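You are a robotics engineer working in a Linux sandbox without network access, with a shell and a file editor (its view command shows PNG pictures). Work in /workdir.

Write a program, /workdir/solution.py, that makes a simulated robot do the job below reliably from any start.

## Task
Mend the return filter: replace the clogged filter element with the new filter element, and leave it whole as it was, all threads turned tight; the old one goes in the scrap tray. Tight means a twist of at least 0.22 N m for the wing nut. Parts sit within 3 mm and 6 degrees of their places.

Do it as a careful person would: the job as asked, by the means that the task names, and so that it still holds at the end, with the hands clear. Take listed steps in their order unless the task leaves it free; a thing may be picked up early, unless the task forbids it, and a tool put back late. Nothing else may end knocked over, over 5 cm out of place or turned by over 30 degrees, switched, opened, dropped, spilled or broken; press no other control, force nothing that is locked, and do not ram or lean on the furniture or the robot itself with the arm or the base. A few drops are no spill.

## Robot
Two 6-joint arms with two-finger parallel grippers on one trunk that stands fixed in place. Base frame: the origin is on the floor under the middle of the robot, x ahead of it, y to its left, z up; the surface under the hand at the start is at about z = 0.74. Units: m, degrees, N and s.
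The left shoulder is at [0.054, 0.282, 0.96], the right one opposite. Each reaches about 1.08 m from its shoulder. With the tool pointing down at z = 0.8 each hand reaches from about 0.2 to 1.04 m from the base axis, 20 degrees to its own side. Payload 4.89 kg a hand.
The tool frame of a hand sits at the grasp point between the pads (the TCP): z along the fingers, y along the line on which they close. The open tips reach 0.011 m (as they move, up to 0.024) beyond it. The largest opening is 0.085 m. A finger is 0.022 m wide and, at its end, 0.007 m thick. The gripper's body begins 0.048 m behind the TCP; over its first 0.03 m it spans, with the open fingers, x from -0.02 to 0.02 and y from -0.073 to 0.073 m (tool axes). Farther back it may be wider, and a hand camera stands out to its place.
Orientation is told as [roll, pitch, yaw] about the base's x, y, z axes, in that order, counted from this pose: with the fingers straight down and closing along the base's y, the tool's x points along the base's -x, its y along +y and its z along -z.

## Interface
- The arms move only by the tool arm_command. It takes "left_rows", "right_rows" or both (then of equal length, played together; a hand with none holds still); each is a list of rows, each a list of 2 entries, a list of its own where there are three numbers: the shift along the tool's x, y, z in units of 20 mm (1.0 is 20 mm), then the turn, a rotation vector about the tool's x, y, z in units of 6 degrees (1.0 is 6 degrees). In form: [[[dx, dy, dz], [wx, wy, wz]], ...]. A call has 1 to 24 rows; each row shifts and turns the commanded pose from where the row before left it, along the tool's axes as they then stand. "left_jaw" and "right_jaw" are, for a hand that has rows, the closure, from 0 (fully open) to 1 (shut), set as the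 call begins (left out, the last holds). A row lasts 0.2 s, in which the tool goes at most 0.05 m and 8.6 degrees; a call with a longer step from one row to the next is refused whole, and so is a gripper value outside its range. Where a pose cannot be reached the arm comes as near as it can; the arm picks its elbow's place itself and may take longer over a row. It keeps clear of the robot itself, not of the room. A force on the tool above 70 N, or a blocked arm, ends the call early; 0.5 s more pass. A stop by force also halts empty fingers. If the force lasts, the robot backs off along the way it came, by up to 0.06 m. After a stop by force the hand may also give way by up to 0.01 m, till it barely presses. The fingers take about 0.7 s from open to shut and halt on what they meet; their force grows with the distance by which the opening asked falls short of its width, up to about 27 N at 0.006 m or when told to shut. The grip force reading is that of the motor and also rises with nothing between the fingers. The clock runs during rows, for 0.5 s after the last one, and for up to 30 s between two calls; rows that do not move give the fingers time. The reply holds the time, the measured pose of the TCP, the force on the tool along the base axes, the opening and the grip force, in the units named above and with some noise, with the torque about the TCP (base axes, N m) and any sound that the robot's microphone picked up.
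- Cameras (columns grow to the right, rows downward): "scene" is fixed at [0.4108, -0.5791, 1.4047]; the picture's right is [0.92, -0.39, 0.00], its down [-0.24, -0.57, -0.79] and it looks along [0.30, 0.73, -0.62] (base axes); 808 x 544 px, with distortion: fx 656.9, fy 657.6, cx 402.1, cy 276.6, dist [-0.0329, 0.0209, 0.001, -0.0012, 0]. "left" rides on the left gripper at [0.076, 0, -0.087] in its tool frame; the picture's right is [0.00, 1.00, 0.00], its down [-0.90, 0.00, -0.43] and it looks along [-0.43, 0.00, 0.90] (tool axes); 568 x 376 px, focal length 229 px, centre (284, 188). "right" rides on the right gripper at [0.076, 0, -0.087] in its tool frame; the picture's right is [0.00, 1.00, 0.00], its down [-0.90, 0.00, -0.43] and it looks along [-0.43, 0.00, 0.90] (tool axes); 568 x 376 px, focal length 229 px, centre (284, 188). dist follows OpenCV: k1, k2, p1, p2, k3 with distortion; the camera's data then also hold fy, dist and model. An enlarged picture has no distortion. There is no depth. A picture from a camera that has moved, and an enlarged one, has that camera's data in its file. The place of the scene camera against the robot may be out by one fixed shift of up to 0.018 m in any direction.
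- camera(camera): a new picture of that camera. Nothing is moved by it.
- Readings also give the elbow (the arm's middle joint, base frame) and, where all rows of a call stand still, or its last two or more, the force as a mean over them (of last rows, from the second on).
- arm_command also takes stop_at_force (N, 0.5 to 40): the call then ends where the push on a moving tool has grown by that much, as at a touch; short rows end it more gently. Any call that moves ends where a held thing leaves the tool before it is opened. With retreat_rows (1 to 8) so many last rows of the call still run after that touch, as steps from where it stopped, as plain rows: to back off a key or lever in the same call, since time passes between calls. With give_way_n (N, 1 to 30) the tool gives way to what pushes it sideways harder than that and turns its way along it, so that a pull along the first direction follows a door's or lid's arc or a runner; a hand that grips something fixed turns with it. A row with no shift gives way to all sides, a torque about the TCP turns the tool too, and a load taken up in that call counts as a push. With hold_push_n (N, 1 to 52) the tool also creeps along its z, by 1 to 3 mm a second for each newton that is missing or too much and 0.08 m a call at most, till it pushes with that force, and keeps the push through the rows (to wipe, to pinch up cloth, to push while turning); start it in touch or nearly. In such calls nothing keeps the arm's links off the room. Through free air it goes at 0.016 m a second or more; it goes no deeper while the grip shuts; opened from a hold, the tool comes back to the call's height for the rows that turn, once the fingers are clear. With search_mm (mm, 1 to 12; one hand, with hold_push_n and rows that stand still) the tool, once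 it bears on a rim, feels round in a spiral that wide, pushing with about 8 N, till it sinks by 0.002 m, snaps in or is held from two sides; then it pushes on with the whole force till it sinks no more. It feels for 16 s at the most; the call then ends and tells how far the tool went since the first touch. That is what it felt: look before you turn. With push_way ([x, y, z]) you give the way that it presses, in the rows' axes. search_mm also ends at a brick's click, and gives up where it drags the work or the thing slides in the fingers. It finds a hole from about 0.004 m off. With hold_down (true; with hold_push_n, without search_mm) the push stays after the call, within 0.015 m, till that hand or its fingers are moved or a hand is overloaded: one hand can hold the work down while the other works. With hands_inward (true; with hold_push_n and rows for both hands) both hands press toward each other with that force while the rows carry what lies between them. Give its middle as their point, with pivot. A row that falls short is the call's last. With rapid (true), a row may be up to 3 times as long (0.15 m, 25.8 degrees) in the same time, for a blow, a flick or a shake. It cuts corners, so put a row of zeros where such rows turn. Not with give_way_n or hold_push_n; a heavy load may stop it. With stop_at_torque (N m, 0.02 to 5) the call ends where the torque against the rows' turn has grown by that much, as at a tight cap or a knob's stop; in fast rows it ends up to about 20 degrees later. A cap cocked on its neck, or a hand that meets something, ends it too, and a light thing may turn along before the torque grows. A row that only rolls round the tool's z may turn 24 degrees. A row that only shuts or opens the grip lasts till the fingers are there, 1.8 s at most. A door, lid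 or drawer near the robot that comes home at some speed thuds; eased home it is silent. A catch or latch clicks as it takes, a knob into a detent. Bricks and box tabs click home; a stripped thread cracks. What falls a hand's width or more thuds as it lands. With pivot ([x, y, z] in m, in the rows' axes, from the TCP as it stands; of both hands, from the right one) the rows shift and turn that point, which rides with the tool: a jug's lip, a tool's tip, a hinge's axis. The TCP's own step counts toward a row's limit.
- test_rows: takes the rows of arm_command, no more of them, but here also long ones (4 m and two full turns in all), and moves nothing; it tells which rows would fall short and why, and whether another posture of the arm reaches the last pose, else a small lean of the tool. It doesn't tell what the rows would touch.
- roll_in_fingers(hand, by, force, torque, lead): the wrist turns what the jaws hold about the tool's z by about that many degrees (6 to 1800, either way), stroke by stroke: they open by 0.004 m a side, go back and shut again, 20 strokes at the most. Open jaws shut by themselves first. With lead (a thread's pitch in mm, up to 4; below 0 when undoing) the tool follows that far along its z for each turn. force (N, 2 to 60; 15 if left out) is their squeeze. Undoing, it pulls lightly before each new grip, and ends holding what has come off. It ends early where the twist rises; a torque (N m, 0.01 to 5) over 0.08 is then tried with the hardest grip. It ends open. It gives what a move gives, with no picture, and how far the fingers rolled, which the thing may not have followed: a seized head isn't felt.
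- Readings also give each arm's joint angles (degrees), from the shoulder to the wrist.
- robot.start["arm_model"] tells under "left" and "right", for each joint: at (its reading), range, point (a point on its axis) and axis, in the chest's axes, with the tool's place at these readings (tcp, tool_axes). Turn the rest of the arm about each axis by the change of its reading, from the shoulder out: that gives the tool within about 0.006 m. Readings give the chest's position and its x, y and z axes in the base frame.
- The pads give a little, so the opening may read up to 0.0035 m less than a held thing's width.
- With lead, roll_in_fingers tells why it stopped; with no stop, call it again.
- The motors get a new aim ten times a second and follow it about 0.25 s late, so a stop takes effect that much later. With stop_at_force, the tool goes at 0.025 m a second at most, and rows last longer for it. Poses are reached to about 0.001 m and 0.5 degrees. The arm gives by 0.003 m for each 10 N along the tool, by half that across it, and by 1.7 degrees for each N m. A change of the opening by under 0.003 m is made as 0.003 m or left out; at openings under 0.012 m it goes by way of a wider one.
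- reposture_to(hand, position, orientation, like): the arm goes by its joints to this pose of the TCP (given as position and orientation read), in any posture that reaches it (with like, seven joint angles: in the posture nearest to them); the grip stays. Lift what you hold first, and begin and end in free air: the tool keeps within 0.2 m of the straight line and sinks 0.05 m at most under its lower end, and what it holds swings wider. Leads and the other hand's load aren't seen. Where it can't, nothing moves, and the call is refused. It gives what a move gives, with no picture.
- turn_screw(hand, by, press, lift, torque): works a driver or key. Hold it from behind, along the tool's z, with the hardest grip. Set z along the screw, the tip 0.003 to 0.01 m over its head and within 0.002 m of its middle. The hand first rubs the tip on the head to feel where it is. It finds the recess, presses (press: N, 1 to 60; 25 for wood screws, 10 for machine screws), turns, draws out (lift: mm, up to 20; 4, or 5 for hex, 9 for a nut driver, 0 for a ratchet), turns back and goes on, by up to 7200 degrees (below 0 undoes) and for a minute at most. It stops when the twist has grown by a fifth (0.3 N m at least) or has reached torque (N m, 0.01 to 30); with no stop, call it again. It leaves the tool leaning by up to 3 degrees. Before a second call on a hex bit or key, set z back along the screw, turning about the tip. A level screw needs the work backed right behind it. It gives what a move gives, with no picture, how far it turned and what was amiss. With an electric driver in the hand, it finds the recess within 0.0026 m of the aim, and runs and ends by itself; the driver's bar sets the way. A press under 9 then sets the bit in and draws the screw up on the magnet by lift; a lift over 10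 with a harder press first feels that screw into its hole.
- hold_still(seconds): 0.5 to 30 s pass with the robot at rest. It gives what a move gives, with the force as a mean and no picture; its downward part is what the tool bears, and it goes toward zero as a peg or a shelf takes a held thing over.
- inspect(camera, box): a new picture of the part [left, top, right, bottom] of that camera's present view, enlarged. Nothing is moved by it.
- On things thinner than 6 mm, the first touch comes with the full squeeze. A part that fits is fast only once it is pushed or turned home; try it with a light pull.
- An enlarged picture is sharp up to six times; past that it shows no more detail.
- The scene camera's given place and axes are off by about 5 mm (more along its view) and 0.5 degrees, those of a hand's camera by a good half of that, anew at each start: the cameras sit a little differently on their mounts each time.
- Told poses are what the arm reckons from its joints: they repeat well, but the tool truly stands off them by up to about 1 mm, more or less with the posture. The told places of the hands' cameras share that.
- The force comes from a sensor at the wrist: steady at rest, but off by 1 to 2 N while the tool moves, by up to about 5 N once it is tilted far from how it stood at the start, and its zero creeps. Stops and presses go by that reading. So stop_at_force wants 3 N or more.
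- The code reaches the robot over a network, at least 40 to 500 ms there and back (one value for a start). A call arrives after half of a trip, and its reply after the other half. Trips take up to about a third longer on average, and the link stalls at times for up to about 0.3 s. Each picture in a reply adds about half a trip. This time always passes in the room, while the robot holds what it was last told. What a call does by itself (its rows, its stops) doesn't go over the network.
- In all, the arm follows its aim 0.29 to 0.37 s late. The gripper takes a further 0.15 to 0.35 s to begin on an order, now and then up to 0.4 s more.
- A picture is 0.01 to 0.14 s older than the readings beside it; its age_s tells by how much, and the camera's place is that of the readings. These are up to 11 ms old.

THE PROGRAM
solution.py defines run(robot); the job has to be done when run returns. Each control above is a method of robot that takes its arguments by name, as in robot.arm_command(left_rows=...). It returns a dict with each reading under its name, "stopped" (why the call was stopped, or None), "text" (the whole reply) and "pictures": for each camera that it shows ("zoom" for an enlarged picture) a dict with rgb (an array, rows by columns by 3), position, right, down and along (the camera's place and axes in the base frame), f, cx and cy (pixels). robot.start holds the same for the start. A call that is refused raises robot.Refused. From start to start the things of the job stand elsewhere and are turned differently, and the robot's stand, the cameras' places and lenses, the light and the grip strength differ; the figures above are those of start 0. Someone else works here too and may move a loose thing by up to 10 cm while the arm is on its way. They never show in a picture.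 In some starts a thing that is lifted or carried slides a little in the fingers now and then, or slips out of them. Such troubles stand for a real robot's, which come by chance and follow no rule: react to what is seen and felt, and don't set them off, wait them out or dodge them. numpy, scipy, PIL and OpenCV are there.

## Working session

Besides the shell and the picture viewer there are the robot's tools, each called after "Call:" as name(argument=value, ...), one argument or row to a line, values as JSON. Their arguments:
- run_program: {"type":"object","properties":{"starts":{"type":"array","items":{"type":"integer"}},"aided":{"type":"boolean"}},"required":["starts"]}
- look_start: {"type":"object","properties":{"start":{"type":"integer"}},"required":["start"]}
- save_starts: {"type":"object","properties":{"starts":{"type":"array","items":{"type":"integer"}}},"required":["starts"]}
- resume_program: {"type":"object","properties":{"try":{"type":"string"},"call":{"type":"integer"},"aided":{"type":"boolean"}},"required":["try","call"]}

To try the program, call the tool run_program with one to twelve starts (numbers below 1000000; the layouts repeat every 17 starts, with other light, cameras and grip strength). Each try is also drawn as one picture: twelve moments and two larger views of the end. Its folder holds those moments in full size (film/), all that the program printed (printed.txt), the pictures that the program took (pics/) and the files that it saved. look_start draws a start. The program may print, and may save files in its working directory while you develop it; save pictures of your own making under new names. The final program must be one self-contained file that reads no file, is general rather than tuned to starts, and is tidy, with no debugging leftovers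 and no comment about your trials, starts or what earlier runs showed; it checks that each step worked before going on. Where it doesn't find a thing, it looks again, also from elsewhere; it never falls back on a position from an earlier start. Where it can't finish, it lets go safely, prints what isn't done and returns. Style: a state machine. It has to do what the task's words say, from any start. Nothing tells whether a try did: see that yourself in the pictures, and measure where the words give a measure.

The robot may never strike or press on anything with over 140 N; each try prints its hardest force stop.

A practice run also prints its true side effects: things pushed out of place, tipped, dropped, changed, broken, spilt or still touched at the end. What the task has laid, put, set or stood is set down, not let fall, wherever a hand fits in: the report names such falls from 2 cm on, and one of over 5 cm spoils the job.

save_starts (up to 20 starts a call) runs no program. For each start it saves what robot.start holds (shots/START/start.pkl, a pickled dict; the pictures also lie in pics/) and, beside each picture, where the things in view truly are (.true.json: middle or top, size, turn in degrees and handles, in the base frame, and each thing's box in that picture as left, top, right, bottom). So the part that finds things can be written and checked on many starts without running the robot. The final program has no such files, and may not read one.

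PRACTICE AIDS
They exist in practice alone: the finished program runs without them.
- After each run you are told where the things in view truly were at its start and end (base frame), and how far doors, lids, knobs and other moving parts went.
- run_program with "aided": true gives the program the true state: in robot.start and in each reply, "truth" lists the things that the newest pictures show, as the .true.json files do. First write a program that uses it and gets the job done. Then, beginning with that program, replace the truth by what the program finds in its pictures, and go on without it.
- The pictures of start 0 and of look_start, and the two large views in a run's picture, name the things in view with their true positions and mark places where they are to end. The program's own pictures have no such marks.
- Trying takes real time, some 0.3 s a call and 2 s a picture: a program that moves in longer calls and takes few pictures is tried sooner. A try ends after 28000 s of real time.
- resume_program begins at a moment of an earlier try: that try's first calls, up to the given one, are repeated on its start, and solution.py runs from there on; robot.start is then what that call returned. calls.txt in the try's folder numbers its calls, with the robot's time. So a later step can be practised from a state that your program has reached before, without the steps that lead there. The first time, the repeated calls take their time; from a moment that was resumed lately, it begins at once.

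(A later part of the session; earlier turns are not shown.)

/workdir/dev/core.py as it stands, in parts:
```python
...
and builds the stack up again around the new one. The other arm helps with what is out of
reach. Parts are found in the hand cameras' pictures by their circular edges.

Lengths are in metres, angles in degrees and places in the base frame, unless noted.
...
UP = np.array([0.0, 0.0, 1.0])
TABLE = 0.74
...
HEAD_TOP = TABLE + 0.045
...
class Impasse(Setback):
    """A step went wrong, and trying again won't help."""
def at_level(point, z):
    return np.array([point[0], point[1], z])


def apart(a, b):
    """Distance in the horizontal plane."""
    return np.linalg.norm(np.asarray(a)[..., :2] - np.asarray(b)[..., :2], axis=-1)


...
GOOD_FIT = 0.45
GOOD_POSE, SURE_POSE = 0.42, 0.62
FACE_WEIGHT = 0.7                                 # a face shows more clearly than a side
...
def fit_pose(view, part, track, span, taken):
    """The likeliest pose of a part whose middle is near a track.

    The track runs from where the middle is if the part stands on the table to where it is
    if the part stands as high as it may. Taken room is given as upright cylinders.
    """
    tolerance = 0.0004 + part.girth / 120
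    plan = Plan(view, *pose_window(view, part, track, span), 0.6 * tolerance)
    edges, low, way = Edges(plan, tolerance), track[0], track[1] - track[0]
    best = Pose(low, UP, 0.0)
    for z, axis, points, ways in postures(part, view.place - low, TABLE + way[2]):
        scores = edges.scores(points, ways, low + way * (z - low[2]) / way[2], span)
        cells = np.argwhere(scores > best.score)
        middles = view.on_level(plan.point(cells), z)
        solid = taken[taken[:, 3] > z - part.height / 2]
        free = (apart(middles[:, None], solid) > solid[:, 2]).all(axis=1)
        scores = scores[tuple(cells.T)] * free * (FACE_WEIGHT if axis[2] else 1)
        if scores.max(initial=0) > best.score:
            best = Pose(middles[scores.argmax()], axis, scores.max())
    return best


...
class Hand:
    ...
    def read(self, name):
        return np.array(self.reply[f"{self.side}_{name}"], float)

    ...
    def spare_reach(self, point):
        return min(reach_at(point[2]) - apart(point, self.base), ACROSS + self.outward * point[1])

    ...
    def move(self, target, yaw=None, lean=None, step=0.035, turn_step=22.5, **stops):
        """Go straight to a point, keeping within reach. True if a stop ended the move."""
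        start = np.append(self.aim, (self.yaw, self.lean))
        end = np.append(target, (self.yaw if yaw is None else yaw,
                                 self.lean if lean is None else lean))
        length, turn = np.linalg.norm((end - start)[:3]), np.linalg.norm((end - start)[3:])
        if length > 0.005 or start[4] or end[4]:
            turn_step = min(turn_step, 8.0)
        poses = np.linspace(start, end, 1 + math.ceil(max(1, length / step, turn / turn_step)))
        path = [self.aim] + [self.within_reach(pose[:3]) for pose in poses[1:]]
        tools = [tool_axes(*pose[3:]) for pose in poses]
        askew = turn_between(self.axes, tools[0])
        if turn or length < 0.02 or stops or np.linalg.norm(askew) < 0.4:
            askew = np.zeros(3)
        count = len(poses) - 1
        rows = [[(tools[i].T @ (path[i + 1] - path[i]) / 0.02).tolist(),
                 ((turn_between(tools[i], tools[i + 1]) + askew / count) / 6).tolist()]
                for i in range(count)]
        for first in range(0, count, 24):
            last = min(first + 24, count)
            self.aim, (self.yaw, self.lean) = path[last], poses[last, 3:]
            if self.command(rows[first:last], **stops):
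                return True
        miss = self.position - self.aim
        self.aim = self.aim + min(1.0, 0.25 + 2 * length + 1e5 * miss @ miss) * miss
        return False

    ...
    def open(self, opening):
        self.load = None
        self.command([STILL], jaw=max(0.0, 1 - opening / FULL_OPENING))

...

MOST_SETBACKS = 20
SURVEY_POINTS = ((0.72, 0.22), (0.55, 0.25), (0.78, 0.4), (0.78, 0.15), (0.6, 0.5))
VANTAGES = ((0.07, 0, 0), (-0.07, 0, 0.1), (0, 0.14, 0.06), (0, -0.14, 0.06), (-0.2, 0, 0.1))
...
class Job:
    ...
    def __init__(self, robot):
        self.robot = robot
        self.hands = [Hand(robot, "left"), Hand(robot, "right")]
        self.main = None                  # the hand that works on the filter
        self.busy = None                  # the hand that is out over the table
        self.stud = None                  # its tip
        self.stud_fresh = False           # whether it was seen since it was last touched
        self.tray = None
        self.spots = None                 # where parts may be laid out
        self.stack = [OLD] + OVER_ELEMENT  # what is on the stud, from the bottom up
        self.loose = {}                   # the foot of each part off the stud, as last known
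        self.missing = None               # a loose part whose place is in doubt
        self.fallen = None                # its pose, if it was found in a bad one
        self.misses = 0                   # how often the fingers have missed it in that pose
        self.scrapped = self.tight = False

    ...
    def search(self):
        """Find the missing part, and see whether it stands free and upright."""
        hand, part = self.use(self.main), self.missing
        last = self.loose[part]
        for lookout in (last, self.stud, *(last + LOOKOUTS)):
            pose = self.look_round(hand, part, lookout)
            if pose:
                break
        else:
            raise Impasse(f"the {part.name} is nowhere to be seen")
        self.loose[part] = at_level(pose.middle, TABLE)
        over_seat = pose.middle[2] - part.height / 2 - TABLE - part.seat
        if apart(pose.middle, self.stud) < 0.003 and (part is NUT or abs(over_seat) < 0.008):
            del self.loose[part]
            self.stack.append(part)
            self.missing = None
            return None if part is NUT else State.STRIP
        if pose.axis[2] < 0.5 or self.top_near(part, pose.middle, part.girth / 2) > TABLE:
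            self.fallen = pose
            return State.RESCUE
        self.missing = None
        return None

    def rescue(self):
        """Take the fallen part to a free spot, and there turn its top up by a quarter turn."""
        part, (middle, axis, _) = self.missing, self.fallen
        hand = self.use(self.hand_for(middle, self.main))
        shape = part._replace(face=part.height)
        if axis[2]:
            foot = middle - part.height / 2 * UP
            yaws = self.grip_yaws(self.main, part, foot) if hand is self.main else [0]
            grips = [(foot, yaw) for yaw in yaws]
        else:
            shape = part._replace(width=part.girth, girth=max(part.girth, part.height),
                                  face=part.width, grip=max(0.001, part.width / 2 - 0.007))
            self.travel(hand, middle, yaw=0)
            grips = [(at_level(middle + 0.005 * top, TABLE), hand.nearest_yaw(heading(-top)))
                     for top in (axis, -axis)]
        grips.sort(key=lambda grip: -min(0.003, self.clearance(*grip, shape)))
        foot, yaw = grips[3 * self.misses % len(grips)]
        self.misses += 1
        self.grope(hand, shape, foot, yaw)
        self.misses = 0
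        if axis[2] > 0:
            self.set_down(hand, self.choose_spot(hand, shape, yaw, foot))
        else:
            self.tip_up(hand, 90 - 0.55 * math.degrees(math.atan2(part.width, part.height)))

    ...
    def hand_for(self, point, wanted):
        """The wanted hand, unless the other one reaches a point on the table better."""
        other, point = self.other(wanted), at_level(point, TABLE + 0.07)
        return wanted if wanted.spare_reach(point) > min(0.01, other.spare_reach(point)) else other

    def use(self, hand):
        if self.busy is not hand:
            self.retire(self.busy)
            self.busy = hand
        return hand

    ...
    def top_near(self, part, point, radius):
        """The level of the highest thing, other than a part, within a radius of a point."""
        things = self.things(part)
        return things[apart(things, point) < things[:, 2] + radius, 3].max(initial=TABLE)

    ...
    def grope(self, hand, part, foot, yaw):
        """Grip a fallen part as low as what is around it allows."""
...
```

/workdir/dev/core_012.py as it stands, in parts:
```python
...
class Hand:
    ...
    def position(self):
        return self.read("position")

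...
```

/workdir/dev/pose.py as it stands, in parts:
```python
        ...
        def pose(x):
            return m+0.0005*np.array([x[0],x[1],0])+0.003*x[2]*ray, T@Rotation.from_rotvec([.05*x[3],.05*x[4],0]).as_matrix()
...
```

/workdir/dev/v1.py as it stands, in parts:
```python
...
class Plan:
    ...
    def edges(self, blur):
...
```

```bash
cd /workdir && sed -n 930,1400p dev/core.py
```

```text
        if self.busy is not hand:
            self.retire(self.busy)
            self.busy = hand
        return hand

    def retire(self, hand):
        self.rise(hand)
        hand.move(np.array([0.5, 0.42 * hand.outward, 1.05]), yaw=0)

    @staticmethod
    def rise(hand):
        if hand.position[2] < TRAVEL - 0.003:
            hand.lift(TRAVEL - hand.aim[2])
        if hand.lean:
            hand.lift(0, lean=0)

    def travel(self, hand, point, yaw=None, higher=0.0):
        """Take the empty hand over a point."""
        self.rise(hand)
        hand.move(at_level(point, TRAVEL + higher), yaw)

    def things(self, but):
        """What stands on the table, as upright cylinders: x, y, radius and top."""
        things = [(self.stud, 0.004, STUD_TIP), (self.stud, 0.062, HEAD_TOP),
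                  (self.stud, 0.087, TABLE + 0.012), (self.tray, 0.09, TRAY_RIM)]
        feet = {part: at_level(self.stud, TABLE + part.seat) for part in self.stack}
        things += [(foot, part.girth / 2, foot[2] + part.height)
                   for part, foot in {**feet, **self.loose}.items() if part.name != but.name]
        return np.array([(*place[:2], radius, top) for place, radius, top in things])

    def top_near(self, part, point, radius):
        """The level of the highest thing, other than a part, within a radius of a point."""
        things = self.things(part)
        return things[apart(things, point) < things[:, 2] + radius, 3].max(initial=TABLE)

    def encounters(self, points, yaw, part, opening):
        """The gripper and a part in it against the things about, for the TCP over each point.

        Returns the sideways gap of each piece to each thing, and the level of the part's
        foot at which that piece just clears that thing.
        """
        tips = -finger_length(part.width)
        pieces = np.array([(0, 0, part.girth / 2, tips - part.grip), *GRIPPER,
                           *((0, side * (opening / 2 + 0.005), 0.013, tips) for side in (1, -1))])
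        places = points[..., None, :2] + pieces[:, :2] @ tool_axes(yaw)[:2, :2].T
        things = self.things(part)
        gaps = apart(places[..., None, :], things) - pieces[:, 2:3] - things[:, 2]
        return gaps, things[:, 3] - (pieces[:, 3:] - pieces[0, 3])

    def clearance(self, feet, yaw, part):
        """How near the open gripper comes to other things around a part with its foot there."""
        gaps, levels = self.encounters(feet, yaw, part, part.width + 0.02)
        low = feet[..., 2, None, None] < levels + 0.005
        return np.where(low, gaps, 1.0).min(axis=(-2, -1))

    def carry(self, hand, place):
        """Carry the load over a place by a short, low way that clears what stands between."""
        part, here = hand.load, hand.aim + hand.hold
        way = np.linspace(here, place, 2 + int(apart(here, place) / 0.004))
        gaps, levels = self.encounters(way, hand.yaw, part, part.width)
        way[:, 2] = np.where(gaps < 0.01, levels, TABLE + 0.008).max(axis=(1, 2))
        way[:, 2] += max(0.014, part.face - part.grip + 0.005)   # it may slide down that far
        if way[0, 2] > here[2] + 0.003:
            hand.lift(way[0, 2] - here[2], step=0.025)
        way[0, 2] = max(way[0, 2], here[2])
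        while len(way) > 1:
            slopes = (way[1:, 2] - way[0, 2]) / np.arange(1, len(way))
            way = way[1 + np.flatnonzero(slopes >= slopes.max() - 1e-9)[-1]:]
            hand.move(way[0] - hand.hold)

    # ------------------------------------------------------------ finding things

    def calibrate(self, hand, rings, face):
        """Look at a face from several sides to learn the camera's mount; returns its place."""
        sightings = []
        for yaw, higher in ((0, 0.07), (0, 0), (80, 0), (-80, 0)):
            self.travel(hand, face, higher=higher)
            hand.lift(0, yaw=yaw)
            view, fit = hand.see(rings, face, 0.014)
            if fit.score < GOOD_FIT:
                continue
            sightings.append((view, fit.centre))
            hand.mount, face, miss = solve_mount(sightings, face[2])
        if len(sightings) < 4 or miss > 0.0007:
            hand.mount = np.zeros(6)
            raise Setback(f"the {hand.side} camera's views don't agree")
        hand.calibrated = True
        return face

    @staticmethod
    def scan(hand, view, rings, around):
        """The first good fit, if any, from close looks at the likely places in a view."""
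        for place in likely_places(view, rings, around, 0.5):
            _, fit = hand.see(rings, place, 0.012)
            if fit.score > GOOD_FIT:
                return [fit]
        return []

    def locate(self, hand, part):
        """See a loose part near where it was last. It counts as missing from here on."""
        self.missing = part
        face = self.loose[part] + part.face * UP
        self.travel(hand, face + (0.07, 0, 0), yaw=0)
        _, fit = hand.see(part.rings, face, 0.014)
        if fit.score < GOOD_FIT:
            raise Setback(f"the {part.name} isn't where it was")
        self.loose[part] = at_level(fit.centre, self.loose[part][2])

    def look_round(self, hand, part, lookout):
        """The pose of a part, if it shows with the camera high over a point."""
        def camera_over(point):
            self.rise(hand)
            hand.lift(LOOKOUT - hand.aim[2])
            hand.move(np.array([max(0.45, point[0] + CAMERA[0]), point[1], LOOKOUT]), yaw=0)

        camera_over(lookout)
        view = hand.picture()
        places = sorted(odd_places(view, self.spots, self.things(part)),
                        key=lambda place: apart(place, lookout))
        poses = [self.see_pose(hand, part, view.on_level(place, TABLE + part.height / 2), PATCH)
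                 for place in places[:6]]
        if all(pose.score < SURE_POSE for pose in poses):
            poses += [self.see_pose(hand, part, place, PATCH) for place in lookout + PATCHES]
        tried = []
        for pose in sorted(poses, key=lambda pose: -pose.score)[:3]:
            if pose.score < GOOD_POSE or any(apart(pose.middle, place) < 0.01 for place in tried):
                continue
            tried.append(pose.middle)
            camera_over(pose.middle)
            pose = self.see_pose(hand, part, pose.middle, 0.012, view)
            if pose.score < GOOD_POSE:
                continue
            above = hand.outlook()
            hand.move(at_level(pose.middle, LOOKOUT),
                      np.clip(heading(self.stud - pose.middle + (0.03, 0, 0)), -90, 90))
            hand.lift(TRAVEL - LOOKOUT)
            pose = self.see_pose(hand, part, pose.middle, 0.0025, above)
            if pose.score > GOOD_POSE:
                return pose
        return None

    def see_pose(self, hand, part, middle, span, seen_in=None):
        """Look for a part in any posture: over a place, or on an earlier line of sight."""
        top = self.top_near(part, middle, span + part.girth / 2)
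        levels = np.array([TABLE, top + 0.001]) + part.height / 2
        track = np.array([seen_in.on_level(middle, z) if seen_in else at_level(middle, z)
                          for z in levels])
        view = hand.zoom(*pose_window(hand.outlook(), part, track, span))
        taken = [(*foot[:2], other.width / 2, math.inf)
                 for other, foot in self.loose.items() if other is not part]
        taken.append((*self.stud[:2], 0.044, HEAD_TOP - 0.012))
        return fit_pose(view, part, track, span, np.array(taken))

    def find_stud(self, hand):
        self.travel(hand, self.stud, yaw=None if apart(hand.position, self.stud) < 0.01 else 0)
        for span in (0.003, 0.012):
            _, fit = hand.see(STUD_RINGS, self.stud, span)
            if fit.score > GOOD_FIT:
                self.stud, self.stud_fresh = fit.centre, True
                return
        raise Setback("the stud is not to be seen")

    def find_tray(self, hand):
        """Get over the tray, looking again until it is where it was last seen."""
        for x, y, higher in VANTAGES:
            for _ in range(3):
                self.travel(hand, self.tray + (x, y, 0), yaw=0, higher=higher)
                tray = find_tray(hand.picture(), self.tray, 0.3)
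                if tray is None:
                    break
                moved, self.tray = apart(tray, self.tray), tray
                if moved < 0.015:
                    return
        raise Setback("the scrap tray is not to be seen")

    # ------------------------------------------------------------ picking and placing

    def fetch(self, hand, part):
        """Get a loose part into this hand, by way of the other one if it is out of reach."""
        other = self.other(hand)
        for _ in range(5):
            if other.load is part:
                goal = self.tray if part is OLD else self.stud
                spot = self.choose_spot(other, part, other.yaw, (other.position + goal) / 2, hand)
                self.set_down(other, spot)
            if hand.load is not part:
                self.pick(self.use(self.hand_for(self.loose[part], hand)), part)
                self.missing = None
            if hand.load is part:
                return
        raise Setback(f"the {part.name} can't be reached")

    def pick(self, hand, part):
        """Grip a part on the table, unless it turns out to lie beyond this hand's reach."""
        self.rise(hand)
        hand.open(part.width + 0.02)
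        self.locate(hand, part)
        foot = self.loose[part]
        if not hand.calibrated:
            foot = self.calibrate(hand, part.rings, foot + part.face * UP) - part.face * UP
        if hand.spare_reach(foot + 0.05 * UP) < -0.003:
            return
        yaw = max(self.grip_yaws(hand, part, foot),
                  key=lambda yaw: min(0.012, self.clearance(foot, yaw, part)))
        self.travel(hand, foot, yaw)
        hand.move(foot + (part.face + 0.045) * UP)
        _, fit = hand.see(part.rings, foot + part.face * UP, 0.006)
        if fit.score < GOOD_FIT:
            raise Setback(f"the {part.name} is no longer where it was")
        if part is not SPRING or apart(fit.centre, foot) > 0.003:
            foot = at_level(fit.centre, foot[2])
        self.grasp(hand, part, foot)
        del self.loose[part]
        self.take_load(hand, part, foot)

    def grip_yaws(self, hand, part, foot):
        """The yaws at which a standing part can be gripped, the handiest first."""
        if part is not NUT:
            return sorted(range(-90, 91, 15), key=abs)
        wings = half_turn_near(self.wings(hand, foot), 40)
        return [yaw for yaw in (wings, wings - 180, wings + 180) if abs(yaw) < 135]

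    @staticmethod
    def grasp(hand, part, foot):
        """Bring the open fingers down around a part, and close them on it."""
        target = foot + (part.grip + finger_length(part.width)) * UP
        hand.move(target + (part.face - part.grip + 0.004) * UP)
        if hand.move(target, step=0.004, stop_at_force=6):
            raise Setback(f"something is in the way at the {part.name}")
        hand.close()
        if abs(hand.read("opening") - part.width) > 0.003:
            raise Setback(f"the fingers didn't close on the {part.name}")

    def grope(self, hand, part, foot, yaw):
        """Grip a fallen part as low as what is around it allows."""
        opening = part.width + 0.02
        self.rise(hand)
        hand.open(opening)
        self.travel(hand, foot, yaw)
        fingers = finger_length(part.width)
        hand.move(foot + (part.face + fingers + 0.01) * UP)
        if hand.lower_to_touch(max(TABLE, foot[2] - 0.006) + part.grip + fingers, 0.003):
            hand.lift(fingers - finger_length(opening) + 0.001)
        hand.close()
        if abs(hand.read("opening") - part.width) > 0.005:
            raise Setback(f"the fingers didn't close on the {part.name}")
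        hand.load, hand.held = part, max(fingers, hand.position[2] - foot[2]) * UP
        hand.lift(0.012, step=0.004)

    @staticmethod
    def take_load(hand, part, foot):
        """Note how a gripped part sits in the fingers, while it still stands where it stood."""
        _, fit = hand.see(part.rings, foot + part.face * UP, 0.003)
        face = fit.centre if fit.score > GOOD_FIT else foot + part.face * UP
        hand.load, hand.sighted = part, hand.axes.T @ (face - hand.position)
        hand.held = hand.sighted + part.face * UP
        if part is SPRING:  # seen aslant, a coil doesn't show its true middle
            hand.held[:2] = hand.axes[:, 0] @ (foot - hand.position), 0

    def lift_off(self, hand, foot):
        """Ease the gripped top part off its seat."""
        self.take_load(hand, self.stack.pop(), foot)
        self.stud_fresh = False
        hand.lift(0.012, step=0.004)

    @staticmethod
    def check_hold(hand):
        """See that the load sits in the fingers as it did, or how far it has slid down."""
        part = hand.load
        slides = np.arange(-0.001, part.face - part.grip, 0.0001)
        size = ring_size(part.rings) + 0.5 * slides[-1] + 0.003
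        middle = hand.sighted + slides.mean() * UP
        view = hand.zoom(hand.position + hand.axes @ middle, size)
        face = hand.position + hand.axes @ hand.sighted
        edges = Edges(Plan(view, face - slides.mean() * UP, size), 0.00025)
        points, ways = ring_outline(part.rings, view.place - face)
        scores = np.array([edges.score(face - slide * UP + points, ways) for slide in slides])
        best = np.argmax(scores + 0.1 * (slides < 0.001))
        if scores[best] < GOOD_FIT:
            raise Setback(f"the {part.name} has shifted in the fingers")
        hand.held, hand.sighted = (point + slides[best] * UP for point in (hand.held, hand.sighted))

    def choose_spot(self, hand, part, yaw, near, taker=None, extra_cost=0.0):
        """A free spot for a part, near a point and well within the reach of who needs it."""
        cost = apart(self.spots, near) + extra_cost
        cost += 20 * np.maximum(0, 0.02 - self.clearance(self.spots, yaw, part))
        for other, foot in self.loose.items():
            gap = 0.11 if other in (OLD, NEW) else (part.girth + other.girth) / 2 + 0.03
            cost += 20 * np.maximum(0, gap - apart(self.spots, foot)) * (other.name != part.name)
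        for user in {hand, taker or self.main}:
            cost += 5 * np.maximum(0, apart(self.spots, user.base) + 0.07 - reach_at(TRAVEL))
        for _ in range(min(6, len(cost))):
            spot = self.spots[cost.argmin()]
            if hand.load:
                return spot
            self.travel(hand, spot, yaw=0)
            plan = Plan(hand.picture(), spot, 0.06, 0.002)
            if bare_table(plan)[apart(plan.points, spot) < part.girth / 2 + 0.005].all():
                return spot
            cost[apart(self.spots, spot) < 0.04] = math.inf
        raise Setback(f"there is no room for the {part.name}")

    def set_down(self, hand, spot):
        """Carry the load to a spot, lower it until it stands, and let go."""
        part = hand.load
        self.carry(hand, spot)
        slack = part.face - part.grip + 0.003
        level = spot[2] - hand.hold[2]
        if hand.position[2] > level + slack + 0.01:
            hand.lift(level + slack + 0.003 - hand.aim[2], step=0.02)
        hand.lower_to_touch(level - 0.005, 0.0018)
        if not -0.004 < hand.position[2] - level < slack:
            self.spots = self.spots[apart(self.spots, spot) > 0.04]
            raise Setback(f"the {part.name} didn't come to stand")
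        self.let_go(hand, spot[2])

    def tip_up(self, hand, lean):
        """Lean the tool outward over a free spot, and set the load down on its lower end."""
        part, yaw = hand.load, 90 * hand.outward
        under_arm = self.spots[:, None] + [(x, y * hand.outward, 0) for x in (-0.045, 0.045)
                                           for y in np.arange(-0.03, 0.25, 0.04)]
        things = self.things(part)
        gaps = apart(under_arm[..., None, :], things) - things[:, 2]
        unseen, _ = spatial.KDTree(self.spots).query(under_arm)
        cost = 20 * (unseen.max(axis=1) + np.maximum(0, 0.04 - gaps).max(axis=(1, 2)))
        spot = self.choose_spot(hand, part, yaw, hand.position, extra_cost=cost)
        self.carry(hand, spot)
        hand.lift(0.02, yaw=yaw)
        hand.lift(0, lean=lean)
        hand.lower_to_touch(TABLE + 0.005, 0.0018)
        self.let_go(hand, TABLE)

    def let_go(self, hand, level):
        part = hand.load
        self.loose[PARTS[part.name]] = at_level(hand.position + hand.hold, level)
        hand.open(part.width + 0.02)
        self.rise(hand)

    # ------------------------------------------------------------ work on the stud

    def thread(self, hand, seat):
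        """Lower the load over the stud to its seat, trying round about where it catches."""
        part, self.stud_fresh = hand.load, False
        for x, y in TRIES:
            self.check_hold(hand)
            end = seat - hand.hold[2]
            bore = STUD_TIP - hand.hold[2] - (part.face - 0.003 if part is HOUSING else 0)
            if part is HOUSING and hand.position[2] > bore + 0.02:
                hand.settle(at_level(self.stud - hand.hold, hand.position[2]))
                if hand.lower_to_touch(bore + 0.005, 0.003):
                    raise Setback("the housing doesn't go over the element")
            aside = hand.axes @ (x, y, 0) / 1000
            hand.settle(at_level(self.stud - hand.hold + aside, bore + 0.005))
            for level, step in ((bore - 0.007, 0.0015), (end + 0.008, 0.003),
                                (end - 0.004, 0.0015)):
                if level < hand.position[2] and hand.lower_to_touch(level, step):
                    break
            if abs(hand.position[2] - end) < 0.0025:
                return
            hand.lift(bore + 0.005 - hand.aim[2], step=0.01)
        raise Setback(f"the {part.name} doesn't go down on the stud")

    def wings(self, hand, foot):
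        face = foot + NUT.face * UP
        angle = wing_angle(hand.zoom(face + 0.004 * UP, 0.028), face)
        if angle is None:
            raise Setback("the nut's wings are not to be seen")
        return angle

    def come_to_nut(self, hand):
        """Get the open hand over the nut on the stud; returns the nut's foot."""
        hand.open(NUT.girth + 0.013)
        if apart(hand.position, self.stud) > 0.005:
            self.travel(hand, self.stud)
        drops = np.arange(-THREAD - 0.002, 0.0011, 0.001)
        _, fit = hand.see(NUT.rings, self.stud, 0.003, drops)
        if fit.score < GOOD_FIT:
            raise Setback("the wing nut is not to be seen on the stud")
        return at_level(self.stud, max(TABLE + NUT.seat, fit.centre[2] - NUT.face))

    def grip_nut(self, hand, foot, near_yaw):
        """Take the nut by its hub with the wings along the pads."""
        hand.open(NUT.girth + 0.013)
        yaw = half_turn_near(self.wings(hand, foot), near_yaw)
        target = foot + (NUT.grip + finger_length(NUT.width)) * UP
        if hand.position[2] > target[2] + 0.004:
            hand.move(target + 0.012 * UP)
            if hand.move(target, step=0.004, stop_at_force=6):
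                raise Setback("something is in the way at the wing nut")
        hand.move(target, yaw)
        hand.close()
        if abs(hand.read("opening") - NUT.width) > 0.003:
            raise Setback("the fingers didn't close on the wing nut")

    @staticmethod
    def turn_nut(hand, foot, yaw, **options):
        """Turn the gripped nut to a yaw, following its thread; returns its foot then."""
        before = hand.yaw
        lowest = TABLE + NUT.seat - foot[2]
        hand.lift(max(lowest, PITCH * (yaw - before) / 360), yaw=yaw, **options)
        return foot + max(lowest, PITCH * (hand.yaw - before) / 360) * UP

    @staticmethod
    def nut_on_thread(hand):
        """Whether the gripped nut resists a light pull. If so, the pull is taken back."""
        idle, _ = hand.feel()
        pulled = 0.0
        while pulled < 0.004:
            hand.lift(0.0011)
            pulled += 0.0011
            if hand.feel()[0][2] - idle[2] < -2.0:
                hand.lift(-pulled)
                return True
        return False

    def start_nut(self, hand):
        """Set the nut on the stud's tip and turn it until the thread holds it."""
        for _ in range(3):
            hand.lift(STUD_TIP + 0.014 - hand.hold[2] - hand.aim[2])
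            hand.lift(0, yaw=120)
            self.thread(hand, TABLE + NUT.seat + THREAD)
            hand.lift(-0.0008)
            self.turn_nut(hand, hand.position + hand.hold, -120)
            hand.lift(0.0008)
            if self.nut_on_thread(hand):
                hand.open(NUT.girth + 0.013)
                self.stack.append(NUT)
                return
        raise Setback("the wing nut doesn't take the thread")

    @staticmethod
    def pull_tight(hand, idle):
        """Turn the gripped nut on in small steps. True once it bears the wanted twist at rest."""
        last = max(-140.0, hand.yaw - 90)
        while (twist := hand.feel()[1] - idle) < TIGHT and hand.yaw > last:
            hand.lift(0, yaw=hand.yaw - np.clip(40 * (TIGHT - twist), 2.5, 12))
        return twist >= TIGHT


def run(robot):
    Job(robot).run()
```

```bash
cd /workdir && cat dev/harness.py dev/drop.py dev/build.sh; cat /tmp/tq.py; cat dev/dr.py
```

```text
# ======== development harness (not part of the program) ========
import pickle as _pk, time as _time, traceback as _tb
np.set_printoptions(precision=4, suppress=True, linewidth=200)
_LOG = []
def _log(*a):
    _LOG.append(' '.join(str(x) for x in a))
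    if len(_LOG) % 20 == 0: _flush()
def _flush():
    open('log.txt', 'w').write('\n'.join(_LOG) + '\n')
    _pk.dump(_FITS, open('fits.pkl', 'wb'))
_FITS = []
_N = dict(call=0, zoom=0, truth=[])
class _Proxy:
    def __init__(s, robot): s._r = robot; s.start = robot.start; s.Refused = robot.Refused
    def __getattr__(s, name):
        f = getattr(s._r, name)
        def call(**k):
            try: r = f(**k)
            except Exception as e:
                _log('  REFUSED', name, e); raise
            _N['call'] += 1
            if name in ('inspect', 'camera'):
                if name == 'inspect':
                    _N['zoom'] += 1; r['pictures']['zoom']['n'] = _N['zoom']
                _N['truth'] = r.get('truth', []); _N['reply'] = {k: v for k, v in r.items() if k != 'pictures'}
                _log(f"{_N['call']} {name} z{_N['zoom']} {k.get('box','')}")
                return r
            h = 'left' if 'left_rows' in k else 'right' if 'right_rows' in k else _N.get('h', 'left'); _N['h'] = h
            rows = k.get(h + '_rows', []); _N['pose'] = (h, r[h+'_position'], r[h+'_orientation'])
            d = np.sum([x[0] for x in rows], 0) * 20 if rows else 0; w = np.sum([x[1] for x in rows], 0) * 6 if rows else 0
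            extra = [l for l in r['text'].split('\n') if l.strip() and not l.startswith(('left_', 'right_', 'clock', 'chest', 'left joints', 'right joints', 'truth')) and 'changed by as much' not in l and 'mean' not in l[:40]]
            _log(f"{_N['call']} t={r['clock']:.0f} {h[0]} n{len(rows)} d={np.round(d,1)} w={np.round(w,1)}", *(f'{a[-6:]}={b:.2f}' for a, b in k.items() if 'rows' not in a),
                 f"p={r[h+'_position']} o={r[h+'_orientation']} F={r[h+'_ft_force']} Tz={r[h+'_ft_torque'][2]} op={r[h+'_opening']} g={r[h+'_grasp_force']}",
                 ('STOP ' + str(r['stopped'])[:90]) if r['stopped'] else '', ' | '.join(e[:110] for e in extra if not (r['stopped'] and str(r['stopped'])[:20] in e)))
            return r
        return call
def _name(rings):
    for n, v in globals().items():
        if isinstance(v, Part) and v.rings is rings and n != 'NEW': return 'ELEM' if n == 'OLD' else n
    return 'STUD' if rings is STUD_RINGS else 'FILTER' if rings is FILTER_RINGS else '?'
_fit = fit_rings
def fit_rings(view, rings, guess, span, drops=(0.0,)):
    f = _fit(view, rings, guess, span, drops); _N['view'] = view
    n = _name(rings); key = dict(ELEM='element', STUD='head', FILTER='head').get(n, n.lower())
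    tr = [t for t in _N['truth'] if key in t['name'] and t.get('centre') is not None and not (key == 'element' and 'spring' in t['name'])]
    tr = min(tr, key=lambda t: apart(t['centre'], f.centre)) if tr else None
    _log(f"      FIT {n} z{view.picture.get('n')} score={f.score:.2f} c={f.centre} dg={np.round((f.centre-guess)*1000,2)}", f"T {tr['centre']} {tr.get('foot_top_z')} tilt {tr.get('tilt')}" if tr else '')
    _FITS.append(dict(n=view.picture.get('n'), name=n, place=view.place, axes=view.axes, guess=guess, span=span, drops=drops, fit=tuple(f), truth=tr, pose=_N.get('pose'), where=[x.name for x in _tb.extract_stack()[-5:-1]]))
    return f
def _wrap(owner, name, show=None):
    f = getattr(owner, name) if owner is not None else globals()[name]
    static = owner is not None and isinstance(owner.__dict__[name], staticmethod)
    def g(*a, **k):
        if show is None: _log('>>', name, *[x.name if isinstance(x, Part) else x.side for x in a if isinstance(x, (Part, Hand))])
        try: r = f(*a, **k)
        except Setback as e:
            if not hasattr(e, 'told'): e.told = True; _log('!! SETBACK', name, e)
            raise
        if show: _log('     ', name, show(r, *a))
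        return r
    if owner is None: globals()[name] = g
    else: setattr(owner, name, staticmethod(g) if static else g)
for _n in 'survey align undo strip scrap build tighten check recover give_up pick choose_spot carry set_down thread locate start_nut grasp calibrate search rescue grope tip_up look_round'.split(): _wrap(Job, _n)
_ch = Job.check_hold
def _hold(h):
    b = h.held
    try: _ch(h)
    finally: _log(f'      HOLD {h.load.name} held={np.round(b*1000,2)} slid={1000*(h.held-b)[2]:.1f}', [(t['centre'], t['tilt']) for t in _N['truth'] if t['name'] == h.load.name], h.position + h.hold)
Job.check_hold = staticmethod(_hold)
_wrap(Job, 'nut_on_thread', lambda r, *a: r)
_wrap(None, 'wing_angle', lambda r, *a: (r, [t['yaw'] for t in _N['truth'] if 'nut' in t['name']], [t['foot_top_z'][0] for t in _N['truth'] if 'nut' in t['name']], round(a[1][2]-.011, 4)))
_wrap(None, 'solve_mount', lambda r, *a: (np.round(r[0][:3]*1000, 2), np.round(np.degrees(r[0][3:]), 2), r[1], round(r[2]*1000, 2)))
_wrap(None, 'find_tray', lambda r, *a: r)
_wrap(None, 'likely_places', lambda r, *a: [np.round(p[:2], 3).tolist() for p in r])
_fp = fit_pose
def fit_pose(view, part, track, span, taken):
    t0 = _time.process_time(); f = _fp(view, part, track, span, taken)
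    tr = [t for t in _N['truth'] if t['name'] == part.name and t.get('centre') is not None]
    tr = tr[0] if tr else None
    _log(f"      POSE {part.name[-7:]} z{view.picture.get('n')} span={span} score={f.score:.2f} m={f.middle} ax={np.round(f.axis,2)} {_time.process_time()-t0:.1f}s", f"T e={np.round((f.middle-tr['centre'])*1000).astype(int)} tilt {tr.get('tilt')} yaw {tr.get('yaw')}" if tr else '')
    _FITS.append(dict(n=view.picture.get('n'), name='pose', part=part.name, place=view.place, axes=view.axes, track=track, span=span, taken=taken, fit=tuple(f), truth=tr))
    return f
_wrap(None, 'odd_places', lambda r, *a: [np.round(p[:2], 3).tolist() for p in r])
_run = run
def run(robot):
    try: _run(_Proxy(robot))
    except BaseException:
        _log(_tb.format_exc()); raise
    finally: _flush()


# ======== drop experiment (practice only) ========
import random as _rnd
_D = dict(armed=None, n=0)
_DROP = dict(p=0.22, most=3, parts=None)
_mv = Hand.move
def _move(h, target, *a, **k):
    if h.load and _D['armed'] is not None and not k.get('stop_at_force'):
        L = np.linalg.norm(target - h.aim)
        if _D['armed'] > L:
            _D['armed'] -= L
        else:
            way = (target - h.aim) / max(L, 1e-6)
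            mid = h.aim + way * _D['armed']; rest = L - _D['armed']
            _D['armed'] = None; _D['n'] += 1
            _mv(h, mid)
            part = h.load; h.load = None
            _log('!! DROP', part.name, h.position + h.hold)
            cmd = h.command
            h.command = lambda rows, jaw=None, **s: cmd(rows, jaw=1 - (part.width + 0.0015) / FULL_OPENING, **s)
            try: _mv(h, mid + way * min(rest, 0.07), step=0.02)
            except Setback as e: _log('dropmove', e)
            finally: del h.command
            h.command([STILL] * 3)
            h.load = part
            h.close()
            return False
    return _mv(h, target, *a, **k)
Hand.move = _move
_carry = Job.carry
def _c(job, hand, place):
    if not _D.get('seeded'): _D['seeded'] = True; _rnd.seed(int(1e7 * job.stud[0]))
    p = _DROP['parts'].get(hand.load.name[-6:], 0) if _DROP['parts'] else _DROP['p']
    if _D['n'] < _DROP['most'] and not job.missing and _rnd.random() < p:
        here = hand.aim + hand.hold
        _D['armed'] = _rnd.uniform(0.05, 1) * (apart(here, place) + abs(here[2] - place[2]) * 0.7 + 0.02)
    try: _carry(job, hand, place)
    finally: _D['armed'] = None
Job.carry = _c
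_DROP['parts'] = {'lement': 0.45, 'spring': 0.35, 'ousing': 0.45, 'ng nut': 0.35, 's disc': 0.1, 't ring': 0.1, 'collar': 0.1}
#!/bin/sh
cd /workdir; cat dev/core.py dev/harness.py > solution.py; python3 -c "import solution" && echo built
import sys,time; sys.path.insert(0,'/workdir/dev')
from dr import *
from core import *
from multiprocessing import Pool
cv2.setNumThreads(1)
R=recs()
ORDER=[OLD]+OVER_ELEMENT
def job_for(r):
    j=Job.__new__(Job); j.stud=r['stud']; j.tray=r['tray']; part=PARTS[r['part']]
    j.stack=ORDER[:ORDER.index(part)]; j.loose={PARTS[k]:v for k,v in r['lying'].items() if k!=r['part']}
    return j
def see(j,part,v,middle,span,seen=None):
    top=j.top_near(part,middle,span+part.girth/2)
    track=np.array([seen.on_level(middle,z) if seen else at_level(middle,z) for z in np.array([TABLE,top+.001])+part.height/2])
    return fit_pose(v,part,track,span,np.array([(*f[:2],o.width/2,9) for o,f in j.loose.items() if o is not part]+[(*j.stud[:2],.044,HEAD_TOP-.012)]))
def one(i):
    r=R[i]; t=r['truth']
    if not t or t['centre'][2]<.7: return None
    V=[View(p['picture'],p['mount']) for p in r['pics'] if p['kind']=='close']; part=PARTS[r['part']]
    c=np.array(t['centre']); t0=time.time(); j=job_for(r)
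    a=see(j,part,V[0],c+(.003,-.002,0),.012); b=see(j,part,V[1],a.middle,.0025,V[0])
    s=f"{i:3} {part.name[-7:]:8} tilt{t['tilt']:4} z{c[2]:.3f} d{apart(c,j.stud):.3f} {time.time()-t0:.1f}s {a.score:.2f} {b.score:.2f} e={np.round((b.middle-c)*1000).astype(int)} az={b.axis[2]:.0f} "
    if abs(b.axis[2])<.5: s+=f"dh={(heading(b.axis)-t['yaw'])%180-90:.0f} "
    s+='free' if j.top_near(part,b.middle,part.girth/2)<=TABLE else ''
    return part.name,t['tilt'],s
if __name__=='__main__':
    with Pool(2) as P: out=[o for o in P.map(one,range(len(R))) if o]
    for o in sorted(out): print(o[2])
import pickle,glob,numpy as np,cv2
def recs(run='015'):
    out=[]
    for f in sorted(glob.glob(f'/workdir/runs/{run}_start*/drops.pkl')):
        for r in pickle.load(open(f,'rb')):
            r['run']=f.split('/')[-2]; out.append(r)
    return out
def sheet(ims,cols,w=284,path='/tmp/m.png'):
    T=[]
    for im,txt in ims:
        im=cv2.resize(np.ascontiguousarray(im),(w,int(w*im.shape[0]/im.shape[1])),interpolation=cv2.INTER_AREA)
        cv2.putText(im,txt,(3,12),cv2.FONT_HERSHEY_SIMPLEX,0.4,(255,0,255),1); T.append(im)
    while len(T)%cols: T.append(np.zeros_like(T[0]))
    cv2.imwrite(path,np.vstack([np.hstack(T[i:i+cols]) for i in range(0,len(T),cols)])[...,::-1])
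```

```bash
cd /workdir && python3 /tmp/tq.py > /tmp/tq0.txt; awk '{print}' /tmp/tq0.txt | grep -v free
```

```text
 78 ss disc  tilt   0 z0.744 d0.100 0.1s 0.72 0.72 e=[-2  0  6] az=1 
121 ss disc  tilt  11 z0.748 d0.089 0.1s 0.65 0.63 e=[-2 -2  5] az=1 
 91 ss disc  tilt  16 z0.750 d0.158 0.1s 0.67 0.62 e=[-1 -1  0] az=1 
 56 ss disc  tilt  27 z0.753 d0.143 0.1s 0.62 0.61 e=[-1 -1  6] az=1 
 31 ss disc  tilt 180 z0.744 d0.114 0.1s 0.71 0.72 e=[-1  1  6] az=1 
 46 ss disc  tilt 180 z0.744 d0.106 0.1s 0.68 0.71 e=[-1  0  6] az=1 
 22 element  tilt   0 z0.762 d0.093 1.0s 0.71 0.76 e=[1 0 0] az=1 
 81 element  tilt   0 z0.762 d0.108 0.9s 0.72 0.75 e=[0 0 0] az=1 
 92 element  tilt  90 z0.762 d0.103 0.8s 0.76 0.77 e=[1 0 0] az=0 dh=-2 
  4  spring  tilt   0 z0.761 d0.051 0.6s 0.28 0.29 e=[  7   9 -12] az=0 dh=58 
 16  spring  tilt   0 z0.746 d0.091 0.5s 0.78 0.76 e=[0 0 0] az=1 
 42  spring  tilt   0 z0.746 d0.088 0.4s 0.75 0.73 e=[0 0 0] az=1 
 63  spring  tilt  90 z0.749 d0.087 0.4s 0.55 0.58 e=[0 1 0] az=0 dh=5 
 99  spring  tilt  90 z0.749 d0.076 0.5s 0.65 0.70 e=[0 0 0] az=0 dh=2 
 54  spring  tilt 180 z0.746 d0.131 0.5s 0.74 0.74 e=[ 1 -1  0] az=1 
104  spring  tilt 180 z0.746 d0.090 0.4s 0.74 0.73 e=[ 0 -1  0] az=1 
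105  spring  tilt 180 z0.746 d0.090 0.4s 0.75 0.71 e=[1 0 0] az=1 
 37 housing  tilt  15 z0.841 d0.008 5.5s 0.24 0.25 e=[ -5   4 -25] az=1 
103 housing  tilt 121 z0.787 d0.078 3.0s 0.27 0.25 e=[ -8  -3 -18] az=0 dh=4 
 28 et ring  tilt   0 z0.744 d0.103 0.1s 0.86 0.84 e=[0 0 3] az=1 
 29 et ring  tilt   0 z0.744 d0.100 0.1s 0.84 0.85 e=[0 1 3] az=1 
 43 et ring  tilt   0 z0.744 d0.100 0.1s 0.86 0.78 e=[0 0 3] az=1 
 64 et ring  tilt   0 z0.744 d0.099 0.1s 0.83 0.79 e=[0 0 3] az=1 
 88 et ring  tilt   0 z0.744 d0.103 0.1s 0.83 0.79 e=[1 0 3] az=1 
107 et ring  tilt   0 z0.744 d0.094 0.1s 0.72 0.83 e=[ 0 -1  3] az=1 
119 et ring  tilt   0 z0.782 d0.045 0.2s 0.74 0.64 e=[ 0 -2  1] az=1 
 18 et ring  tilt  14 z0.755 d0.079 0.2s 0.78 0.63 e=[ 3 -1 -8] az=1 
 65 et ring  tilt 165 z0.748 d0.072 0.2s 0.73 0.73 e=[-1  0  5] az=1 
 77 et ring  tilt 166 z0.748 d0.260 0.1s 0.77 0.76 e=[ 0 -1 -1] az=1 
 44 et ring  tilt 180 z0.744 d0.102 0.1s 0.86 0.77 e=[-1  0  3] az=1 
  2  collar  tilt   0 z0.751 d0.051 0.3s 0.71 0.69 e=[0 0 1] az=1 
 12  collar  tilt   0 z0.743 d0.090 0.1s 0.72 0.76 e=[0 0 0] az=1 
 36  collar  tilt   0 z0.743 d0.077 0.1s 0.70 0.75 e=[0 0 0] az=1 
 51  collar  tilt   0 z0.751 d0.054 0.2s 0.68 0.70 e=[0 0 1] az=1 
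 60  collar  tilt   0 z0.743 d0.091 0.1s 0.71 0.71 e=[0 0 0] az=1 
 61  collar  tilt   0 z0.866 d0.024 0.8s 0.74 0.68 e=[0 1 1] az=1 
 84  collar  tilt   0 z0.743 d0.074 0.2s 0.71 0.70 e=[1 0 0] az=1 
 96  collar  tilt   0 z0.866 d0.023 0.7s 0.66 0.67 e=[0 0 1] az=1 
102  collar  tilt   0 z0.743 d0.067 0.2s 0.70 0.71 e=[ 0 -1  0] az=1 
 25  collar  tilt  22 z0.748 d0.082 0.1s 0.59 0.58 e=[ 2 -1 -5] az=1 
 40  collar  tilt 158 z0.747 d0.065 0.2s 0.66 0.63 e=[-2  0  5] az=1 
 13  collar  tilt 180 z0.743 d0.071 0.1s 0.72 0.73 e=[0 0 0] az=1 
 10 ing nut  tilt   0 z0.749 d0.102 0.9s 0.68 0.69 e=[ 0 -1  0] az=1 
 93 ing nut  tilt   0 z0.749 d0.092 1.1s 0.65 0.68 e=[0 0 0] az=1 
 94 ing nut  tilt   0 z0.749 d0.198 1.1s 0.65 0.69 e=[-1  0  0] az=1 
111 ing nut  tilt   0 z0.749 d0.088 0.8s 0.71 0.69 e=[ 0 -3  0] az=1 
  1 ing nut  tilt  90 z0.749 d0.083 1.2s 0.80 0.75 e=[ 0  2 -1] az=0 dh=6 
 38 ing nut  tilt  90 z0.749 d0.085 1.3s 0.78 0.75 e=[ 2 -1 -1] az=0 dh=1 
 70 ing nut  tilt  90 z0.749 d0.103 1.0s 0.81 0.57 e=[ 1 -1 -1] az=0 dh=-2 
 59 ing nut  tilt 114 z0.762 d0.149 1.2s 0.29 0.22 e=[ 10  -8 -14] az=0 dh=-38 
```

```bash
cd /workdir && cp dev/core.py dev/core_017.py && python3 - <<'EOF'
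import re
p='dev/core.py'; s=open(p).read()
def rep(a,b,n=1):
    global s
    assert s.count(a)==n,(a,s.count(a))
    s=s.replace(a,b)

# docstring
rep('''reach. Parts are found in the hand cameras' pictures by their circular edges.
''','''reach. Parts are found in the hand cameras' pictures by their circular edges. One that has
been moved or has slipped from the fingers is searched for, and stood up again if need be.
''')
# 2: taken room
rep('''        free = (apart(middles[:, None], solid) > solid[:, 2]).all(axis=1)
''','''        gaps = apart(middles[:, None], solid) - solid[:, 2]
        free = (gaps > min(part.width, part.height) / 2).all(axis=1)
''')
rep('''        taken = [(*foot[:2], other.width / 2, math.inf)
                 for other, foot in self.loose.items() if other is not part]
        taken.append((*self.stud[:2], 0.044, HEAD_TOP - 0.012))
''','''        taken = [(*self.stud[:2], 0.036, HEAD_TOP - 0.012), (*self.stud[:2], 0.055, TABLE + 0.005)]
        taken += [(*foot[:2], other.width / 2 - 0.004, math.inf)
                  for other, foot in self.loose.items() if other is not part]
''')
rep("GOOD_POSE, SURE_POSE = 0.42, 0.62","LIKELY_POSE, GOOD_POSE, SURE_POSE = 0.42, 0.5, 0.62")
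rep("            if pose.score < GOOD_POSE or any(apart(pose.middle, place) < 0.01 for place in tried):\n",
    "            if pose.score < LIKELY_POSE or any(apart(pose.middle, spot) < 0.01 for spot in tried):\n")
rep('''            if pose.score < GOOD_POSE:
                continue
            above''','''            if pose.score < LIKELY_POSE:
                continue
            above''')
# 3: rows of a move
rep('''        if length > 0.005 or start[4] or end[4]:
            turn_step = min(turn_step, 8.0)
        poses = np.linspace(start, end, 1 + math.ceil(max(1, length / step, turn / turn_step)))
''','''        count = math.ceil(max(1, length / step, turn / turn_step))
        if length / count > 0.0015 or start[4] or end[4]:   # only a mere roll may be quicker
            count = max(count, math.ceil(turn / 8))
        poses = np.linspace(start, end, 1 + count)
''')
rep('''        count = len(poses) - 1
''','')
# 1: grope
rep('''        hand.move(foot + (part.face + fingers + 0.01) * UP)
''','''        top = max(foot[2] + part.face, self.top_near(part, foot, 0.11))
        hand.move(at_level(foot, top + fingers + 0.01))
''')
# 4: loops
rep('''        self.misses = 0                   # how often the fingers have missed it in that pose
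''','''        self.searches = 0                 # how often it was found since it was last gripped
''')
rep('''        self.loose[part] = at_level(pose.middle, TABLE)
        over_seat''','''        self.loose[part] = at_level(pose.middle, TABLE)
        self.searches += 1
        if self.searches > MOST_SEARCHES:
            raise Impasse(f"the {part.name} can't be gripped where it is")
        over_seat''')
rep('''        if pose.axis[2] < 0.5 or self.top_near(part, pose.middle, part.girth / 2) > TABLE:
            self.fallen''','''        free = self.top_near(part, pose.middle, part.girth / 2) == TABLE
        if pose.axis[2] < 0.5 or not free or self.searches > 1:
            self.fallen''')
rep('''        foot, yaw = grips[3 * self.misses % len(grips)]
        self.misses += 1
        self.grope(hand, shape, foot, yaw)
        self.misses = 0
''','''        foot, yaw = grips[3 * (self.searches - 1) % len(grips)]
        self.grope(hand, shape, foot, yaw)
''')
rep('''        hand.load, hand.held = part, max(fingers, hand.position[2] - foot[2]) * UP
''','''        hand.load, hand.held = part, max(fingers, hand.position[2] - foot[2]) * UP
        self.searches = 0
''')
rep('''    @staticmethod
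    def take_load(hand, part, foot):
        """Note how a gripped part sits in the fingers, while it still stands where it stood."""
''','''    def take_load(self, hand, part, foot):
        """Note how a gripped part sits in the fingers, while it still stands where it stood."""
        self.searches = 0
''')
rep("MOST_SETBACKS = 20\n","MOST_SETBACKS, MOST_SEARCHES = 20, 6\n")
rep('''        hand = self.use(self.hand_for(middle, self.main))
        shape''','''        hand = self.use(self.hand_for(middle, self.main))
        if hand.spare_reach(middle) < -0.015:
            raise Impasse(f"the {part.name} is out of reach")
        shape''')
open(p,'w').write(s)
EOF
sed -i 's/return fit_pose(v,part,track,span,np.array(.*$/return fit_pose(v,part,track,span,np.array([(*f[:2],o.width\/2-.004,9) for o,f in j.loose.items() if o is not part]+[(*j.stud[:2],.036,HEAD_TOP-.012),(*j.stud[:2],.055,TABLE+.005)]))/' /tmp/tq.py
python3 /tmp/tq.py > /tmp/tq1.txt; diff <(sed 's/ [0-9.]*s / /' /tmp/tq0.txt) <(sed 's/ [0-9.]*s / /' /tmp/tq1.txt); awk '{for(i=1;i<=NF;i++) if($i ~ /^[0-9.]+s$/){ if($(i+2)<0.58) print; break}}' /tmp/tq1.txt
```

```text
34c34
<   4  spring  tilt   0 z0.761 d0.051 0.28 0.29 e=[  7   9 -12] az=0 dh=58 
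---
>   4  spring  tilt   0 z0.761 d0.051 0.12 0.13 e=[ 11 -13  -6] az=1 
61c61
< 103 housing  tilt 121 z0.787 d0.078 0.27 0.25 e=[ -8  -3 -18] az=0 dh=4 
---
> 103 housing  tilt 121 z0.787 d0.078 0.00 0.00 e=[ 3 -2 -5] az=1 
108 ss disc  tilt  93 z0.759 d0.774 0.0s 0.08 0.07 e=[  8  -8 -15] az=1 free
  4  spring  tilt   0 z0.761 d0.051 0.6s 0.12 0.13 e=[ 11 -13  -6] az=1 
 87  spring  tilt  90 z0.749 d0.102 0.4s 0.53 0.57 e=[-2  0  0] az=0 dh=-1 free
117  spring  tilt  90 z0.749 d0.320 0.4s 0.64 0.57 e=[-2 -2  0] az=0 dh=9 free
 37 housing  tilt  15 z0.841 d0.008 7.9s 0.24 0.25 e=[ -5   4 -25] az=1 
103 housing  tilt 121 z0.787 d0.078 2.9s 0.00 0.00 e=[ 3 -2 -5] az=1 
 70 ing nut  tilt  90 z0.749 d0.103 0.9s 0.81 0.57 e=[ 1 -1 -1] az=0 dh=-2 
 59 ing nut  tilt 114 z0.762 d0.149 1.2s 0.29 0.22 e=[ 10  -8 -14] az=0 dh=-38 
```

```bash
cd /workdir && awk 'length>100{print FILENAME": "FNR}' dev/core.py; cat dev/core.py dev/harness.py dev/drop.py > solution.py && python3 -c "import solution" && echo ok
```

```text
ok
```

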